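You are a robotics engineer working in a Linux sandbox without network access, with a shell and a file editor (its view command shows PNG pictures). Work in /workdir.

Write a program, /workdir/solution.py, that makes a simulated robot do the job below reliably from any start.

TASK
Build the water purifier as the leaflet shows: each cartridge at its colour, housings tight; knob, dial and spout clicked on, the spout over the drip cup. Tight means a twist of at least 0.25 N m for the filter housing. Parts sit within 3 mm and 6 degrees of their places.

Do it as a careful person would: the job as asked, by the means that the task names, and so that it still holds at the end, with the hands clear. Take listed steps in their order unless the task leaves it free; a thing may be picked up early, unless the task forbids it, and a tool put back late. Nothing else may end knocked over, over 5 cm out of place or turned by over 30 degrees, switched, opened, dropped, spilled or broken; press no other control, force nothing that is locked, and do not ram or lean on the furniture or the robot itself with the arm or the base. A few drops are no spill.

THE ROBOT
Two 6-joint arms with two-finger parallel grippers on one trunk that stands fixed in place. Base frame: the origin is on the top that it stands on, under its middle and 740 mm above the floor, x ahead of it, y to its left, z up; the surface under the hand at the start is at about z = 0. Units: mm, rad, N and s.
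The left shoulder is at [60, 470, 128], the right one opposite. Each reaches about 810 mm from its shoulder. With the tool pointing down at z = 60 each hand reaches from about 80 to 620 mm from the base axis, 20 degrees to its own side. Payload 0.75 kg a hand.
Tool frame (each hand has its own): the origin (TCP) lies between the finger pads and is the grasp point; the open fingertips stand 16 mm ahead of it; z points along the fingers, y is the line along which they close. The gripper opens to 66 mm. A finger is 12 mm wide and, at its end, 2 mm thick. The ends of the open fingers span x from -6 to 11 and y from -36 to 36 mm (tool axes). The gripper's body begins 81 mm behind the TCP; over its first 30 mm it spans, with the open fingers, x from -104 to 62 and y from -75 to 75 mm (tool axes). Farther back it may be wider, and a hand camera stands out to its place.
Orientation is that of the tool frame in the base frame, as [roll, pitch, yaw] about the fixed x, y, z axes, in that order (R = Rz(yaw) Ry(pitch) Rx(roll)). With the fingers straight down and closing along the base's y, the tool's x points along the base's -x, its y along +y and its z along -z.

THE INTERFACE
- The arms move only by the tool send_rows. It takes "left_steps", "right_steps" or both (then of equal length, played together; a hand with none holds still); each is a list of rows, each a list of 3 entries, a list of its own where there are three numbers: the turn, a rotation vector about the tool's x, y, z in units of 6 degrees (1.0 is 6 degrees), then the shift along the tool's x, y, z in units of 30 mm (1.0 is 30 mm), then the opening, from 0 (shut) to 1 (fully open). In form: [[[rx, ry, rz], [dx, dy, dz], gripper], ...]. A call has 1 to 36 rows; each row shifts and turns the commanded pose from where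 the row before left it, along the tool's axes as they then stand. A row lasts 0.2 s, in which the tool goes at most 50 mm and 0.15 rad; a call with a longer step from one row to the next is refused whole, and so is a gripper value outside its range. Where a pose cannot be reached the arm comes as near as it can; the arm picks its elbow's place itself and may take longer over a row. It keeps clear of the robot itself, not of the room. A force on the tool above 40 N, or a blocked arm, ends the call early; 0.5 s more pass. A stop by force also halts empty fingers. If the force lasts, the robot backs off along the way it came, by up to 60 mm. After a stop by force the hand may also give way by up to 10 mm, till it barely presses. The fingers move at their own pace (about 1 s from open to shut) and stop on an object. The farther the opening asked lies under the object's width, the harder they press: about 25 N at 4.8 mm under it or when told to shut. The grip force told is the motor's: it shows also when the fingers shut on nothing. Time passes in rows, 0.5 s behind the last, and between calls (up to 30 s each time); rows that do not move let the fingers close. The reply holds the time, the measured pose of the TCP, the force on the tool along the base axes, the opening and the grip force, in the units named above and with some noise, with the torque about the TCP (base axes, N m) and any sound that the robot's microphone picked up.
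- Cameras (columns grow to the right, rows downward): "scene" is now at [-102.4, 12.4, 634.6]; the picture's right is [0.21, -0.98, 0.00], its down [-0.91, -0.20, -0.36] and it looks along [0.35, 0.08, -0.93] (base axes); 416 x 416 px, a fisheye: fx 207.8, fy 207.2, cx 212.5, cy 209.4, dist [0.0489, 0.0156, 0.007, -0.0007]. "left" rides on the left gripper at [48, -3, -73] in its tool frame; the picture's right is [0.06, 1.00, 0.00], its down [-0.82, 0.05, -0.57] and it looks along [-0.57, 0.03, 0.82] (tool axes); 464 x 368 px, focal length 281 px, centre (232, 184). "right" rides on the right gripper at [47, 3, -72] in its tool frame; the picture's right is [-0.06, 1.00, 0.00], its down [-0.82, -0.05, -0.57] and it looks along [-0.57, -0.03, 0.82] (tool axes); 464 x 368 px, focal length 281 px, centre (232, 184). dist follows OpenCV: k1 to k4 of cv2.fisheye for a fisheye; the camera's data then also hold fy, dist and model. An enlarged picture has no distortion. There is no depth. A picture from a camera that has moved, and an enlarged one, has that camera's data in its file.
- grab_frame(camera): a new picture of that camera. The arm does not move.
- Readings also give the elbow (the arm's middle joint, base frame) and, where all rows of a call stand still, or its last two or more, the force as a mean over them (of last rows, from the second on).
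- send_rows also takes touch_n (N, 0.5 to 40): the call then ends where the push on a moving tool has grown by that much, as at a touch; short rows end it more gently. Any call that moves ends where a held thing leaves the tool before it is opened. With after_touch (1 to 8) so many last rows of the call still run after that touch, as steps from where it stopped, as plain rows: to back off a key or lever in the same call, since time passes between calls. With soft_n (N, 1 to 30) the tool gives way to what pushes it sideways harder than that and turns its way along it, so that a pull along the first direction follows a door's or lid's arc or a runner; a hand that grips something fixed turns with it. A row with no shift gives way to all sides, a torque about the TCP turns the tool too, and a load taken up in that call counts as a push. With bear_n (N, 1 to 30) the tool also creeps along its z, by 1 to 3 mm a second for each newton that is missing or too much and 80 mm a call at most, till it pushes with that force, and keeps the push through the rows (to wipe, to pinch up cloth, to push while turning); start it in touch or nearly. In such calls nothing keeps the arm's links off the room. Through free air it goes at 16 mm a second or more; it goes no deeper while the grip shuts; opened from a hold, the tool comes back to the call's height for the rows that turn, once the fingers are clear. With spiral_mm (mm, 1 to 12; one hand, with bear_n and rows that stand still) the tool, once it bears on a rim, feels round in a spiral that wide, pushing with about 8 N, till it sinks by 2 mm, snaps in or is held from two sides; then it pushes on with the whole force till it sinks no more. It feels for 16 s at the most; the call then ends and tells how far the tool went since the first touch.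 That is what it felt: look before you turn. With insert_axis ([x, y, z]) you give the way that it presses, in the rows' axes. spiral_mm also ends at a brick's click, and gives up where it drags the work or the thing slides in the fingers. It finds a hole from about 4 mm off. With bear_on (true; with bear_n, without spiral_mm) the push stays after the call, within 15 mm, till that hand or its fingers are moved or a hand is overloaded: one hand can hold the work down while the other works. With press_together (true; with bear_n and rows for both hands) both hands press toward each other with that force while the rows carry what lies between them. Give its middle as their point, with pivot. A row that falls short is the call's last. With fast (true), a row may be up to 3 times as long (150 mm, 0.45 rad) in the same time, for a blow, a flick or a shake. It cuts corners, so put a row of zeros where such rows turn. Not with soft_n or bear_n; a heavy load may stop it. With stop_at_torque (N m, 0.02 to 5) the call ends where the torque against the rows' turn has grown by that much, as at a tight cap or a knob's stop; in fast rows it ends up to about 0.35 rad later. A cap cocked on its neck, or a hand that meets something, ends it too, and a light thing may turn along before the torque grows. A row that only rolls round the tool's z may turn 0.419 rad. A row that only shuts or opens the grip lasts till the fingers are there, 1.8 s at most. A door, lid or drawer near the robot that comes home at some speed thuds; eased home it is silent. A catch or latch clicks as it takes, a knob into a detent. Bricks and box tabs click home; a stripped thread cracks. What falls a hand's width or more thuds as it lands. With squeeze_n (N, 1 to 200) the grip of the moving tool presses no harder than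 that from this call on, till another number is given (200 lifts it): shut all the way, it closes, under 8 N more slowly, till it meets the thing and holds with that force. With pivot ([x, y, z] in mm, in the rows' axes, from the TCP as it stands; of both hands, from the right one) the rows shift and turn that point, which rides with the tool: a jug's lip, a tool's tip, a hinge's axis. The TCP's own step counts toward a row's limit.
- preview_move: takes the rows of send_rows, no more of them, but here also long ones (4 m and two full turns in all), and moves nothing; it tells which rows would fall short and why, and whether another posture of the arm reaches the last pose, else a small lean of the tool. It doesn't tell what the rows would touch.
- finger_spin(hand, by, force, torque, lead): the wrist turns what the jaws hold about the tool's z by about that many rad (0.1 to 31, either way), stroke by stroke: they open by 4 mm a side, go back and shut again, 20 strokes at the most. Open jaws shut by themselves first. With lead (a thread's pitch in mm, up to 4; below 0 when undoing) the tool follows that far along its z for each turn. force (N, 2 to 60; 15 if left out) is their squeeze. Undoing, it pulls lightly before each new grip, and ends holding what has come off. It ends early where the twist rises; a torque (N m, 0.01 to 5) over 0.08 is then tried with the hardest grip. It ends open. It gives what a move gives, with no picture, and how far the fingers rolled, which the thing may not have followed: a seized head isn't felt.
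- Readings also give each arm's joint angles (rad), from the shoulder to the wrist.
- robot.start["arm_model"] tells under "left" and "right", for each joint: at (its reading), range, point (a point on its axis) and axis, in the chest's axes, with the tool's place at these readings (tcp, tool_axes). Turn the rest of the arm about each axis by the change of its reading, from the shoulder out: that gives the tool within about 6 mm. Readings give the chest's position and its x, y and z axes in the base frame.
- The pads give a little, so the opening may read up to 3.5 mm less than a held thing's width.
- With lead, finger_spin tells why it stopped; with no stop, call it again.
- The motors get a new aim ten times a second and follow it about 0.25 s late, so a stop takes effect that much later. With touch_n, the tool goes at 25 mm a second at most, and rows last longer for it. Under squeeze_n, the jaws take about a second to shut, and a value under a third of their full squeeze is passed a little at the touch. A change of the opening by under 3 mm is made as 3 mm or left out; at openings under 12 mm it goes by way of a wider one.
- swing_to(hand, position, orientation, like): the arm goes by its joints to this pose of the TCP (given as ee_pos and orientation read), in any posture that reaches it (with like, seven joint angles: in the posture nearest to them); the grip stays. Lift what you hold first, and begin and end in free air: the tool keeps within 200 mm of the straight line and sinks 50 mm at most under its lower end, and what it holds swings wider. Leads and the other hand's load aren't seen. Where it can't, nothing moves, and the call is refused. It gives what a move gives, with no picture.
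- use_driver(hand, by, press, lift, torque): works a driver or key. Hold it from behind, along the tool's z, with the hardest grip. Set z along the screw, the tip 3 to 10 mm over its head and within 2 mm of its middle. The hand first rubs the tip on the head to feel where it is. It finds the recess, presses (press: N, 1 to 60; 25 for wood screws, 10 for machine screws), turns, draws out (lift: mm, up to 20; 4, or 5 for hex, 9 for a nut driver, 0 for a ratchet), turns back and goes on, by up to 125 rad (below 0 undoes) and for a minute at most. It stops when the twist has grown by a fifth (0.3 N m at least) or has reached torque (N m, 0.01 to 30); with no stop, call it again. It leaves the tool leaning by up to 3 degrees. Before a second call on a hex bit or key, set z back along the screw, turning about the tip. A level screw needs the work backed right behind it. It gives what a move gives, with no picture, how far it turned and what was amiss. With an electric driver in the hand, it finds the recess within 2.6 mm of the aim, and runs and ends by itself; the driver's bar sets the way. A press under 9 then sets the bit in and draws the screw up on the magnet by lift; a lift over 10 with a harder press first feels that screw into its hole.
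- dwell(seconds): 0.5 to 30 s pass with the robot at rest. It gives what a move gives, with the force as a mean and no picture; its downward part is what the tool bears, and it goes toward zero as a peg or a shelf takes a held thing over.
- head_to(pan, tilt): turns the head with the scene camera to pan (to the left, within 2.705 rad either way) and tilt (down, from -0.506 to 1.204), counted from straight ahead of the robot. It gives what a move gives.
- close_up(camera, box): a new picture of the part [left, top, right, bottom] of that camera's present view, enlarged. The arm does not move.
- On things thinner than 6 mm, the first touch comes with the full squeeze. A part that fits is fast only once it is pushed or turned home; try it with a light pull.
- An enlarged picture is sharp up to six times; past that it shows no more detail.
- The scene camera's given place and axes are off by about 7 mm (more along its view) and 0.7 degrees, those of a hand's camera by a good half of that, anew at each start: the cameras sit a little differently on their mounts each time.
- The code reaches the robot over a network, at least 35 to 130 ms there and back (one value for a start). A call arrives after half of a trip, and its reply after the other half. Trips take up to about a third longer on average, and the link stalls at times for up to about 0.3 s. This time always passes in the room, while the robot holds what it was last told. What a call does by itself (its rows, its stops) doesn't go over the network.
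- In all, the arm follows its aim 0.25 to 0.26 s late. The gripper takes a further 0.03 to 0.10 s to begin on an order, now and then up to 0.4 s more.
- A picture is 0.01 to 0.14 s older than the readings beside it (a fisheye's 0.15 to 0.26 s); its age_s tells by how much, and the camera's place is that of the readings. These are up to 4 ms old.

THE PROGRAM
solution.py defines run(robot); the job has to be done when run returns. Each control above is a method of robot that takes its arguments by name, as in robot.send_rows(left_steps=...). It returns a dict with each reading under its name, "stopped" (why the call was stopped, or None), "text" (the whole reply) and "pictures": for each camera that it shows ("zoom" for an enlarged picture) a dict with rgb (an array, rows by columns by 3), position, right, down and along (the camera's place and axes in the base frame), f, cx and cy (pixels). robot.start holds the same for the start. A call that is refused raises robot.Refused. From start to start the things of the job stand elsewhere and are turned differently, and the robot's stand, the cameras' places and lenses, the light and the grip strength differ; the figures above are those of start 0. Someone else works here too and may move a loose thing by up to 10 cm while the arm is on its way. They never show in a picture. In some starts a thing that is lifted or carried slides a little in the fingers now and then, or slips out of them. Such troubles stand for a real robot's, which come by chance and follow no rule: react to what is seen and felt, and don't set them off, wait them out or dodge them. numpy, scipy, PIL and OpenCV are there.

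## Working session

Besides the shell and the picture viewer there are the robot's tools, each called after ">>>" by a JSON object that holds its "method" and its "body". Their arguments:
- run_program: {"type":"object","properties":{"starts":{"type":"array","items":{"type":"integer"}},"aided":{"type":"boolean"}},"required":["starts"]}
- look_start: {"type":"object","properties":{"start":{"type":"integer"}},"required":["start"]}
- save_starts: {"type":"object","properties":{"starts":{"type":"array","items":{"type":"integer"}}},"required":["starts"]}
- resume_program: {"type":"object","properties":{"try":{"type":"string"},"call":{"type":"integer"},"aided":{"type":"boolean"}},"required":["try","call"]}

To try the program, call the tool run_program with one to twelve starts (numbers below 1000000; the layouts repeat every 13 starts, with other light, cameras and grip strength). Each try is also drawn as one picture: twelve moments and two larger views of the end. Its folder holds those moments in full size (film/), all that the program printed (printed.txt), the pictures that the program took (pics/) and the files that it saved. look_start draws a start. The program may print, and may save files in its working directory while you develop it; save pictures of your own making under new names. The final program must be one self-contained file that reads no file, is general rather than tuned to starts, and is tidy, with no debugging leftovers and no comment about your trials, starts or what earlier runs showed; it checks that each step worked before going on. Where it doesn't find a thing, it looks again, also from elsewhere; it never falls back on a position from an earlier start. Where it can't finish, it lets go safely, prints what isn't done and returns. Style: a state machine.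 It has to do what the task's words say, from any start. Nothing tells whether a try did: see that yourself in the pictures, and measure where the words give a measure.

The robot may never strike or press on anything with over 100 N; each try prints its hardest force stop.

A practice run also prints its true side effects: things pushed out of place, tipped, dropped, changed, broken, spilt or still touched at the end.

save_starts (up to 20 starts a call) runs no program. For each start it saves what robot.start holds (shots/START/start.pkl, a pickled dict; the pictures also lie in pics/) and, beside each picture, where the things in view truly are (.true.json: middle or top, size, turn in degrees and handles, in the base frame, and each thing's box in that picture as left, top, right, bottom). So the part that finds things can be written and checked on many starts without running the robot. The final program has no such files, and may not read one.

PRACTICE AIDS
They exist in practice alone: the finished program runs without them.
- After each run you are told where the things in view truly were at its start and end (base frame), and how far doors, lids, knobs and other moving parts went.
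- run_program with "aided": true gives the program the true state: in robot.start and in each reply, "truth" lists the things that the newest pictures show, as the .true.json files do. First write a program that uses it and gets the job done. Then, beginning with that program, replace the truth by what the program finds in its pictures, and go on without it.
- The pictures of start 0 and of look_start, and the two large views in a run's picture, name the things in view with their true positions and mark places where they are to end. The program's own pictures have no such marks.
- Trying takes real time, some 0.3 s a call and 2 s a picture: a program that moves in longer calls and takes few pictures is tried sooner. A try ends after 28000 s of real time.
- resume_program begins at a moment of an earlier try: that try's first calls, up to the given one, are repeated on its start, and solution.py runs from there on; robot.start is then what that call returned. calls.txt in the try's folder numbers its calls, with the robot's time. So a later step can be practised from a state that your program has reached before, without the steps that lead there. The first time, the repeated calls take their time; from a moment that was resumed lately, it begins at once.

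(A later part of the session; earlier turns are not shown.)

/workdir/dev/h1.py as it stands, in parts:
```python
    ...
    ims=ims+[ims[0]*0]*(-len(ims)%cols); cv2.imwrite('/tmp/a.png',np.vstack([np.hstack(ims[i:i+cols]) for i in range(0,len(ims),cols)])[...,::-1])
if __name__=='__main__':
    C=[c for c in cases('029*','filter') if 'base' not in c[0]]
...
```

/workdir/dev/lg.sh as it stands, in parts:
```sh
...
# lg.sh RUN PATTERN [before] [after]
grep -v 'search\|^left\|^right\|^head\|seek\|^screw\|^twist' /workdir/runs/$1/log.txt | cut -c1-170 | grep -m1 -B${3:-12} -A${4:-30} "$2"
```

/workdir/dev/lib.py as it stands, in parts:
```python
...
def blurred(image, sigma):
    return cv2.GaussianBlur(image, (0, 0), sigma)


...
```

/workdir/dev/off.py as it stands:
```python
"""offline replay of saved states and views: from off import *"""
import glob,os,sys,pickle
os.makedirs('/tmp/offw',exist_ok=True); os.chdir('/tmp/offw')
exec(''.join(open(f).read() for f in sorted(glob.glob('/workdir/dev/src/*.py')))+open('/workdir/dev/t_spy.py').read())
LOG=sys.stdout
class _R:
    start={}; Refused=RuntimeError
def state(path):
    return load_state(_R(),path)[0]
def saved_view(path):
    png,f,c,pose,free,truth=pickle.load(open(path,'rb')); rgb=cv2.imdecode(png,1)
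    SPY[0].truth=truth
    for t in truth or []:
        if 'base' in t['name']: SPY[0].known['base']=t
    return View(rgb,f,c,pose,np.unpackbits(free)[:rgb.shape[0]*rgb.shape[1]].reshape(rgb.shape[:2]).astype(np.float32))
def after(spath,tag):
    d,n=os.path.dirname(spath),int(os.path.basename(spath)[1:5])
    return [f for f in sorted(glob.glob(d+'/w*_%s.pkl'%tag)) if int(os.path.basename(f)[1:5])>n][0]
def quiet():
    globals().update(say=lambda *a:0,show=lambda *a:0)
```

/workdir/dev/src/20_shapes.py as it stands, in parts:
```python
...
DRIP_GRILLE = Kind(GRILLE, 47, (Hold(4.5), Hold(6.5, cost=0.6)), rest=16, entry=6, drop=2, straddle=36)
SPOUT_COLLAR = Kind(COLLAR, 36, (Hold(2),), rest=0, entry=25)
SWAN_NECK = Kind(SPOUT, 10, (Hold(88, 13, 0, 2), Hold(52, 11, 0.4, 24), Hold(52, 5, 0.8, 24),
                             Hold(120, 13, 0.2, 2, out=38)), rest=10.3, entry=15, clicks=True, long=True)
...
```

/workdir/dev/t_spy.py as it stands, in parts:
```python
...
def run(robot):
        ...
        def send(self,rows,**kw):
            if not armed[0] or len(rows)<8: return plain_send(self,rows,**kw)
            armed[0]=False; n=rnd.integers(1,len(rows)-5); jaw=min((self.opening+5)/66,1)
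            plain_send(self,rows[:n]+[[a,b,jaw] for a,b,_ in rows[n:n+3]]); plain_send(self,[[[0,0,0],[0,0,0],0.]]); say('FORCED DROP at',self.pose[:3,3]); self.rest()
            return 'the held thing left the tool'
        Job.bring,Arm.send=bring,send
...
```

View /tmp/a.png

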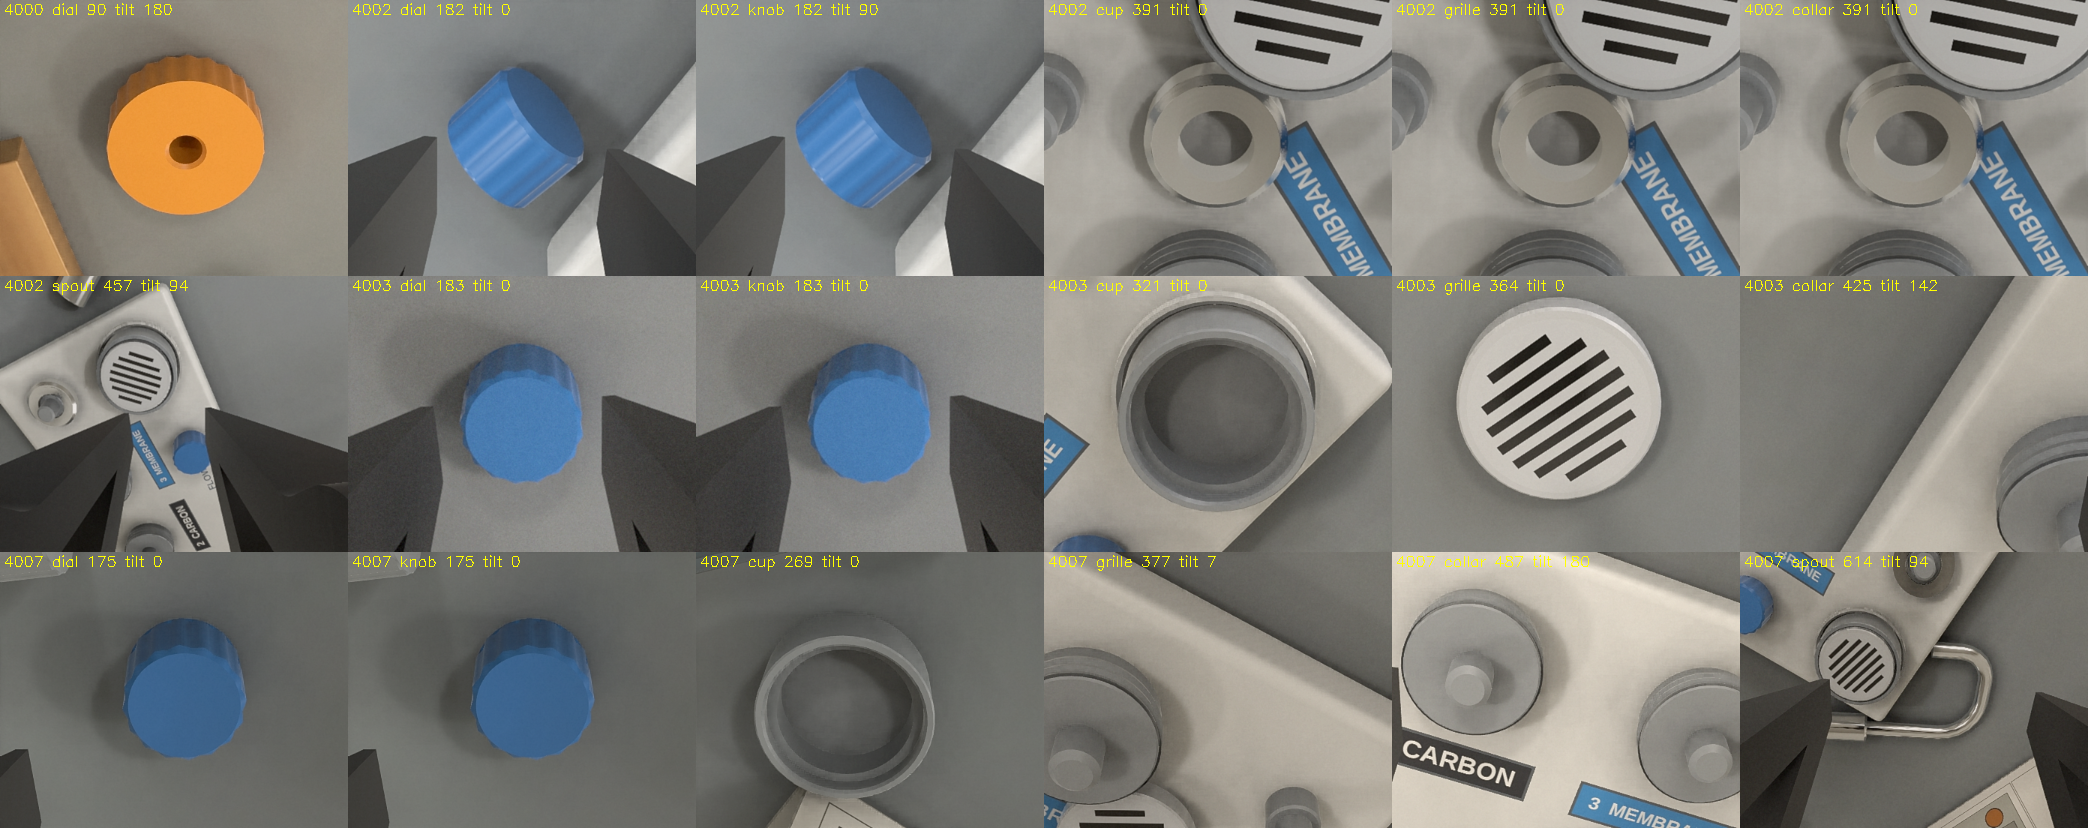

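```bash
cd /workdir/dev; sed -n 1,60p src/60_survey.py; sed -n '/^class View/,/^def fit_shape/p' src/30_vision.py
```

```text
# ------------------------------------------------------------- head camera

def fisheye_pixels(picture, points):
    c = carry(inverse(camera_pose(picture)), points)
    angle = np.arctan2(np.hypot(c[:, 0], c[:, 1]), c[:, 2])
    bent = angle * np.polyval([*picture["dist"][::-1], 1], angle ** 2)
    return (picture["cx"], picture["cy"]) + unit(c[:, :2]) * bent[:, None] * (picture["f"], picture["fy"])


class HeadCamera:
    """Joins enlarged pictures into one view that looks straight down from the head."""
    area = np.array([(-20.0, -720.0), (720.0, 660.0)])
    tile = 340.0

    def __init__(self, rig):
        self.rig = rig
        self.correction = np.eye(4)
        self.angles = self.wide = None

    def turn_to(self, pan, tilt):
        if (pan, tilt) != self.angles:
            self.rig.take(self.rig.robot.head_to(pan=pan, tilt=tilt))
            self.rig.take(self.rig.robot.dwell(seconds=0.5))
            self.angles, self.wide = (pan, tilt), self.rig.robot.grab_frame(camera="scene")["pictures"]["scene"]

    def look(self):
        low, high = self.area
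        camera = camera_pose(self.wide) @ self.correction
        eye = camera[:3, 3]
        size = np.ceil(high - low).astype(int)[::-1]
        overhead = pose_of(np.array([[0, -1, 0], [-1, 0, 0], [0, 0, -1]]), eye)
        centre = (high - eye[:2])[::-1]
        pixels = grid(np.arange(size[1]) + 0.5, np.arange(size[0]) + 0.5).reshape(size[1], size[0], 2)
        table = np.dstack([high - pixels, np.zeros(size[::-1])]).astype(np.float32)
        total, weights = np.zeros((size[1], size[0], 3), np.float32), np.zeros((size[1], size[0], 1), np.float32)
        counts = np.ceil((high - low) / (self.tile * 1.1)).astype(int)
        half = (high - low) / counts / 2
        middles = low + half * (1 + 2 * grid(*map(np.arange, counts)))
        for middle in middles[np.argsort(np.abs(middles[:, 1]) + 0.01 * middles[:, 0])]:
            corners = np.c_[middle + (half + 25) * grid((-1, 0, 1), (-1, 0, 1)), np.zeros(9)]
            outline = fisheye_pixels(self.wide, corners)
            side = min(np.ptp(outline, axis=0).max(), 300)
            corner = np.clip((outline.min(0) + outline.max(0) - side) / 2, 0, self.wide["rgb"].shape[0] - side)
            window = np.round(np.r_[corner, corner + side]).astype(int).tolist()
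            picture = self.rig.robot.close_up(camera="scene", box=window)["pictures"]["zoom"]
            tile = View(picture["rgb"], picture["f"], (picture["cx"], picture["cy"]), camera)
            spots = tile.project(table)[0].astype(np.float32)
            colours = cv2.remap(tile.rgb, spots - 0.5, None, cv2.INTER_CUBIC).clip(0)
            border = np.minimum(spots, np.subtract(tile.rgb.shape[1::-1], spots)).min(-1, keepdims=True)
            weight = (np.clip(border - 3, 0, 60) ** 2).astype(np.float32)
            shared = (weight[..., 0] > 0) & (weights[..., 0] > 0)
            if shared.sum() > 500:
                colours *= np.median((total[shared] / weights[shared] + 1) / (colours[shared] + 1), axis=0)
            total += colours * weight
            weights += weight
        free = cv2.erode((weights[..., 0] > 0).astype(np.float32), np.ones((7, 7)))
        view = View(total / np.maximum(weights, 1e-6), eye[2], centre, overhead, free)
        for arm in self.rig.arms:
            for points in arm.outline():
                view.cover(points, 4)
class View:
    """A pinhole picture, the pose of its camera and a mask of the pixels that show the room."""

    def __init__(self, rgb, f, centre, pose, free=None):
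        self.rgb = np.asarray(rgb, np.float32)
        self.f, self.centre, self.pose = f, np.array(centre, float), pose
        self.free = np.ones(self.rgb.shape[:2], np.float32) if free is None else free
        self.free[:3], self.free[-3:], self.free[:, :3], self.free[:, -3:] = 0, 0, 0, 0
        self.cache = {}

    @property
    def eye(self):
        return self.pose[:3, 3]

    def project(self, points):
        c = (points - self.eye) @ self.pose[:3, :3]
        depth = np.maximum(c[..., 2], 1.0)
        return self.centre + self.f * c[..., :2] / depth[..., None], depth

    def rays(self, pixels):
        flat = (pixels - self.centre) / self.f
        return np.concatenate([flat, np.ones_like(flat[..., :1])], -1) @ self.pose[:3, :3].T

    def shows(self, points):
        return look_up(self.free, self.project(points)[0]) > 0.99

    def cover(self, points, margin):
        """Masks the outline of the points out."""
        pixels = np.clip(self.project(points)[0], -2e4, 2e4)
        hull = cv2.convexHull(pixels.astype(np.int32))
        cv2.fillConvexPoly(self.free, hull, 0)
        cv2.polylines(self.free, [hull], True, 0, 2 * int(margin) + 1)
        self.cache = {}

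    def slopes(self, sigma):
        """Per pixel: the colour gradient's energy, its doubled direction (two values),
        the brightness gradient (two values), the brightness, and the energy of mere grain."""
        soft = blurred(self.rgb, sigma)
        gx, gy = (cv2.Sobel(soft, -1, 1 - i, i, scale=1 / 8) for i in (0, 1))
        xx, yy, xy = (gx * gx).mean(2), (gy * gy).mean(2), (gx * gy).mean(2)
        grain = 5 * np.percentile((xx + yy)[self.free > 0][::7], 35) + (0.35 / sigma) ** 2
        return (np.dstack([xx + yy, xx - yy, 2 * xy]) * self.free[..., None],
                np.dstack([gx.mean(2), gy.mean(2), soft.mean(2)]), grain)

    def fine_slopes(self):
        if "fine" not in self.cache:
            self.cache["fine"] = self.slopes(1.0)
        return self.cache["fine"]

    def directions(self, sigma):
        """Per pixel, whatever the contrast: the edge's doubled and its signed direction."""
        if sigma not in self.cache:
            energy, bright, grain = self.slopes(sigma)
            scale = energy[..., :1] + np.float32(grain)
            self.cache[sigma] = np.dstack([energy[..., 1:] / scale,
                                           bright[..., :2] / np.sqrt(scale) * self.free[..., None]])
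        return self.cache[sigma]


def in_picture(view, poses, edges):
    """Pixels, depths and unit normals (out of the dark side) of a shape's edges at one or more poses."""
    relative = inverse(view.pose) @ poses
    axes = np.swapaxes(relative[..., :3, :3], -1, -2).astype(np.float32)
    points = edges[:, :3].astype(np.float32) @ axes + relative[..., None, :3, 3].astype(np.float32)
    depth = np.maximum(points[..., 2:], 1.0)
    flat = points[..., :2] / depth
    along, out = (edges[:, i:i + 3].astype(np.float32) @ axes for i in (3, 6))
    along, out = along[..., :2] - flat * along[..., 2:], out[..., :2] - flat * out[..., 2:]
    normal = unit(np.stack([along[..., 1], -along[..., 0]], -1))
    normal *= np.where((normal * out).sum(-1, keepdims=True) < 0, -1, 1)
    return view.centre + view.f * flat, depth[..., 0], normal


def doubled(normal):
    return np.stack([normal[..., 0] ** 2 - normal[..., 1] ** 2, 2 * normal[..., 0] * normal[..., 1]], -1)


def agreement(view, shape, poses, sigma, count):
    """How well the picture's edges run along the shape's, for many poses at once (at most 1)."""
    poses = poses.copy()
    eyes = np.einsum("nji,nj->ni", poses[:, :3, :3], view.eye - poses[:, :3, 3])
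    if shape.round:
        poses[:, :3, :3] = poses[:, :3, :3] @ turn(2, np.arctan2(eyes[:, 1], eyes[:, 0]))
        eyes = np.stack([np.hypot(eyes[:, 0], eyes[:, 1]), 0 * eyes[:, 0], eyes[:, 2]], 1)
    keys = np.round(unit(eyes) * 5).astype(int) @ (1, 16, 256)
    scores = np.zeros(len(poses))
    for key in np.unique(keys):
        members = np.flatnonzero(keys == key)
        edges = shape.edges(eyes[members].mean(0))
        edges = edges[edges[:, 10] != DARK_LINE]
        shares = np.cumsum(edges[:, 9]) / edges[:, 9].sum()
        edges = edges[np.searchsorted(shares, (np.arange(count) + 0.5) / count)]
        for some in np.array_split(members, 1 + len(members) * count // 50000):
            pixels, _, normal = in_picture(view, poses[some], edges)
            found = look_up(view.directions(sigma), pixels)
            score = (found[..., :2] * doubled(normal)).sum(-1)
            wrong_way = (edges[:, 10] == DARK_INSIDE) & ((found[..., 2:] * normal).sum(-1) < 0)
            scores[some] = np.where(wrong_way, 0, np.maximum(score, -0.2)).mean(1)
    return scores


def best_poses(view, shape, poses, sigma, wanted, apart):
    """The few poses out of many that agree best with the picture, each unlike the better ones."""
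    if len(poses) > 3000:
        rough = agreement(view, shape, poses, sigma, 20)
        poses = poses[np.argsort(-rough)[:max(3000, len(poses) // 25)]]
    if not len(poses):
        return []
    poses = poses[np.argsort(-agreement(view, shape, poses, sigma, 100))]
    marks = poses[:, :3, 3:] + poses[:, :3, :3] @ np.diag([0.0 if shape.round else 60.0, 0.0, 60.0])
    chosen, left = [], np.ones(len(poses), bool)
    while left.any() and len(chosen) < wanted:
        i = np.argmax(left)
        chosen.append(pose_of(Rotation.from_matrix(poses[i, :3, :3]).as_matrix(), poses[i, :3, 3]))
        left &= np.linalg.norm(marks - marks[i], axis=1).max(1) > apart
    return chosen


@dataclass
class Fit:
    """A shape's pose, the shares of its visible edges and of its outline that were found there,
    the share of its edges that is visible, and the information matrix of a step from that pose."""
    pose: np.ndarray
    found: float = 0.0
    outline: float = 0.0
    visible: float = 0.0
    information: np.ndarray = field(default_factory=lambda: np.zeros((6, 6)))


def edge_candidates(view, edges, pixels, normal, reach):
    """For each edge point: the offsets (px) along its normal of the best few edges, and their strengths."""
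    energy, bright, grain = view.fine_slopes()
    step = 0.5 if reach < 8 else 1.0
    offsets = span(reach + 1, step)
    line = pixels[:, None] + offsets[:, None] * normal[:, None]
    found, shade = look_up(energy, line), look_up(bright, line)
    aligned = (found[..., 1:] * doubled(normal)[:, None]).sum(-1)
    height = np.sqrt(np.maximum(found[..., 0] + aligned, 0) / 2)
    strength = np.maximum(aligned, 0) / (found[..., 0] + grain)
    rising = (shade[..., :2] * normal[:, None]).sum(-1) > 0
    strength[(edges[:, 10:] == DARK_INSIDE) & ~rising] = 0
    thin = edges[:, 10] == DARK_LINE
    height[thin] = -shade[thin, :, 2]
    k = int(2 / step)
    dip = np.roll(shade[thin, :, 2], k, 1) + np.roll(shade[thin, :, 2], -k, 1) - 2 * shade[thin, :, 2]
    strength[thin] = np.maximum(dip, 0) ** 2 / (dip ** 2 + 16 * grain)
    before, here, after = height[:, :-2], height[:, 1:-1], height[:, 2:]
    places = offsets[1:-1] + step * 0.5 * (after - before) / np.maximum(2 * here - before - after, 1e-6)
    strength = (strength[:, 1:-1] * ((here > before) & (here >= after))) ** 2
    contrast = np.where(thin[:, None], 1.0, here) * (strength > 0)
    strength *= (contrast / np.maximum(contrast.max(1, keepdims=True), 1e-6)) ** 0.3
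    best = np.argsort(-strength, 1)[:, :5]
    strength = np.take_along_axis(strength, best, 1)
    return np.take_along_axis(places, best, 1) * (strength > 0), strength


def fit_shape(views, shape, pose, spread, reach, blockers=(), expected=None, axes=np.eye(3)):
```

```bash
cd /workdir/dev; sed -n '/^def fit_shape/,$p' src/30_vision.py
```

```text
def fit_shape(views, shape, pose, spread, reach, blockers=(), expected=None, axes=np.eye(3)):
    """Moves a shape till its edges lie on those of the pictures.

    spread: how far it may turn (three angles) and shift (three lengths) from the expected pose,
    about and along the given axes. reach: how far off its edges may be at first, in mm."""
    expected = pose if expected is None else expected
    both = np.kron(np.eye(2), axes)
    prior = both @ np.diag(1 / np.square(spread)) @ both.T
    result = Fit(pose)
    for reach in [reach * 0.55 ** i for i in range(int(np.log(max(reach, 0.6) / 0.6) / 0.6) + 1)] + [0.0]:
        measured, total = [], 0.0
        for view in views:
            edges = shape.edges(carry(inverse(pose), view.eye))
            total += edges[:, 9].sum()
            edges = edges[view.shows(carry(pose, edges[:, :3]))]
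            for solid in blockers:
                edges = edges[~solid.hides(carry(pose, edges[:, :3]), view.eye, 1.5)]
            if len(edges) < 6:
                continue
            pixels, depth, normal = in_picture(view, pose, edges)
            scale = view.f / np.median(depth)
            width = np.clip(reach * scale / 2, max(0.8, 0.15 * scale), 25)
            places, strength = edge_candidates(view, edges, pixels, normal, 2.5 * width)
            measured.append((view, edges, pixels, normal, places, strength, width, np.hypot(1.0, 0.2 * scale)))
        if not measured:
            return Fit(pose)
        for _ in range(4):
            information, pull, found, visible = np.zeros((6, 6)), np.zeros(6), np.zeros(2), np.full(2, 1e-9)
            for view, edges, pixels, normal, places, strength, width, noise in measured:
                points = carry(pose, edges[:, :3])
                now, depth = view.project(points)
                misses = places - ((now - pixels) * normal).sum(1, keepdims=True)
                belief = strength * np.exp(-0.5 * (misses / width) ** 2)
                sure = belief.sum(1) / (belief.sum(1) + 0.15)
                miss = (belief * misses).sum(1) / (belief.sum(1) + 1e-9)
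                lean = -((now - view.centre) * normal).sum(1, keepdims=True)
                slope = np.hstack([normal * view.f, lean]) / depth[:, None] @ view.pose[:3, :3].T
                jacobian = np.hstack([np.cross(points - pose[:3, 3], slope), slope])
                weighted = jacobian.T * (edges[:, 9] * sure / max(noise, width / 2) ** 2)
                information += weighted @ jacobian
                pull += weighted @ miss
                weights = np.array([edges[:, 9], edges[:, 9] == 1])
                found += weights @ np.minimum(belief.max(1) / 0.5, 1)
                visible += weights.sum(1)
            pose = nudged(pose, np.linalg.solve(information + prior, pull + prior @ step_between(pose, expected)))
        result = Fit(pose, *(found / visible), visible[0] / total, information)
    return result


def seek_shape(views, shape, poses, spread, blockers=(), axes=np.eye(3), likely=()):
    """The fit of a shape near one of many poses; near a likely one unless it fits clearly better elsewhere."""
    starts = [(pose, reach, 0.1) for pose in likely for reach in (2.5, 0.8)]
    starts += [(pose, 2.5, 0.0) for pose in best_poses(views[0], shape, poses, 1.0, 10, 2.5)]
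    fits = [(fit_shape(views, shape, pose, spread, reach, blockers, axes=axes), bonus) for pose, reach, bonus in starts]
    say('   seek', ' '.join('%.2f' % fit.outline for fit, _ in fits))  #dev
    return max(fits, key=lambda pair: 0.8 * pair[0].outline + 0.2 * pair[0].found + pair[1])[0]
```

```bash
cd /workdir/dev; cat > c2.py <<'EOF'
from off import *
quiet()
def drops(run='050'):
    for d in sorted(glob.glob('/workdir/runs/%s_start*'%run)):
        L=open(d+'/log.txt').read().split('\n')
        for i,l in enumerate(L):
            if 'FORCED DROP' in l or ('TROUBLE' in l and 'held thing left' in l and 'FORCED' not in L[i-1]):
                b=int([x for x in L[:i] if x.startswith('-- ') and ' survey ' in x][-1].split()[1])
                a=[x for x in L[i:] if x.startswith('-- ') and ' survey ' in x]
                if a: yield d+'/s%04d_survey.pkl'%b, d+'/s%04d_survey.pkl'%int(a[0].split()[1])
if __name__=='__main__':
  tiles=[]
  for sb,sa in drops():
    job=state(sa); v0=saved_view(after(sb,'bench')); v1=saved_view(after(sa,'bench'))
    if job.kind not in(SWAN_NECK,SPOUT_COLLAR,DRIP_GRILLE): continue
    d=np.log(blurred(v1.rgb,1.0).clip(4))-np.log(blurred(v0.rgb,1.0).clip(4)); d-=np.median(d[v1.free>0],axis=0)
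    m=np.abs(d).max(2)*v0.free*v1.free
    print(sa,job.part.name,np.percentile(m,[50,90,99]))
    im=np.hstack([v1.rgb[...,::-1],np.repeat((m*600).clip(0,255)[...,None],3,2)]).astype('u1'); tiles.append(cv2.resize(im,None,fx=.45,fy=.45,interpolation=cv2.INTER_AREA))
  cv2.imwrite('/tmp/a.png',np.vstack(tiles[1:3]+tiles[4:5]+tiles[-1:]))
EOF
python3 c2.py
```

```text
/workdir/runs/050_start4002/s0321_survey.pkl drip grille [0.01 0.02 0.06]
/workdir/runs/050_start4002/s0381_survey.pkl spout collar [0.01 0.01 0.04]
/workdir/runs/050_start4002/s0439_survey.pkl spout [0.01 0.02 0.19]
/workdir/runs/050_start4003/s0354_survey.pkl drip grille [0.01 0.02 0.06]
/workdir/runs/050_start4003/s0415_survey.pkl spout collar [0.01 0.02 0.07]
/workdir/runs/050_start4007/s0367_survey.pkl drip grille [0.01 0.03 0.09]
/workdir/runs/050_start4007/s0477_survey.pkl spout collar [0.01 0.03 0.08]
/workdir/runs/050_start4007/s0604_survey.pkl spout [0.01 0.03 0.15]
```

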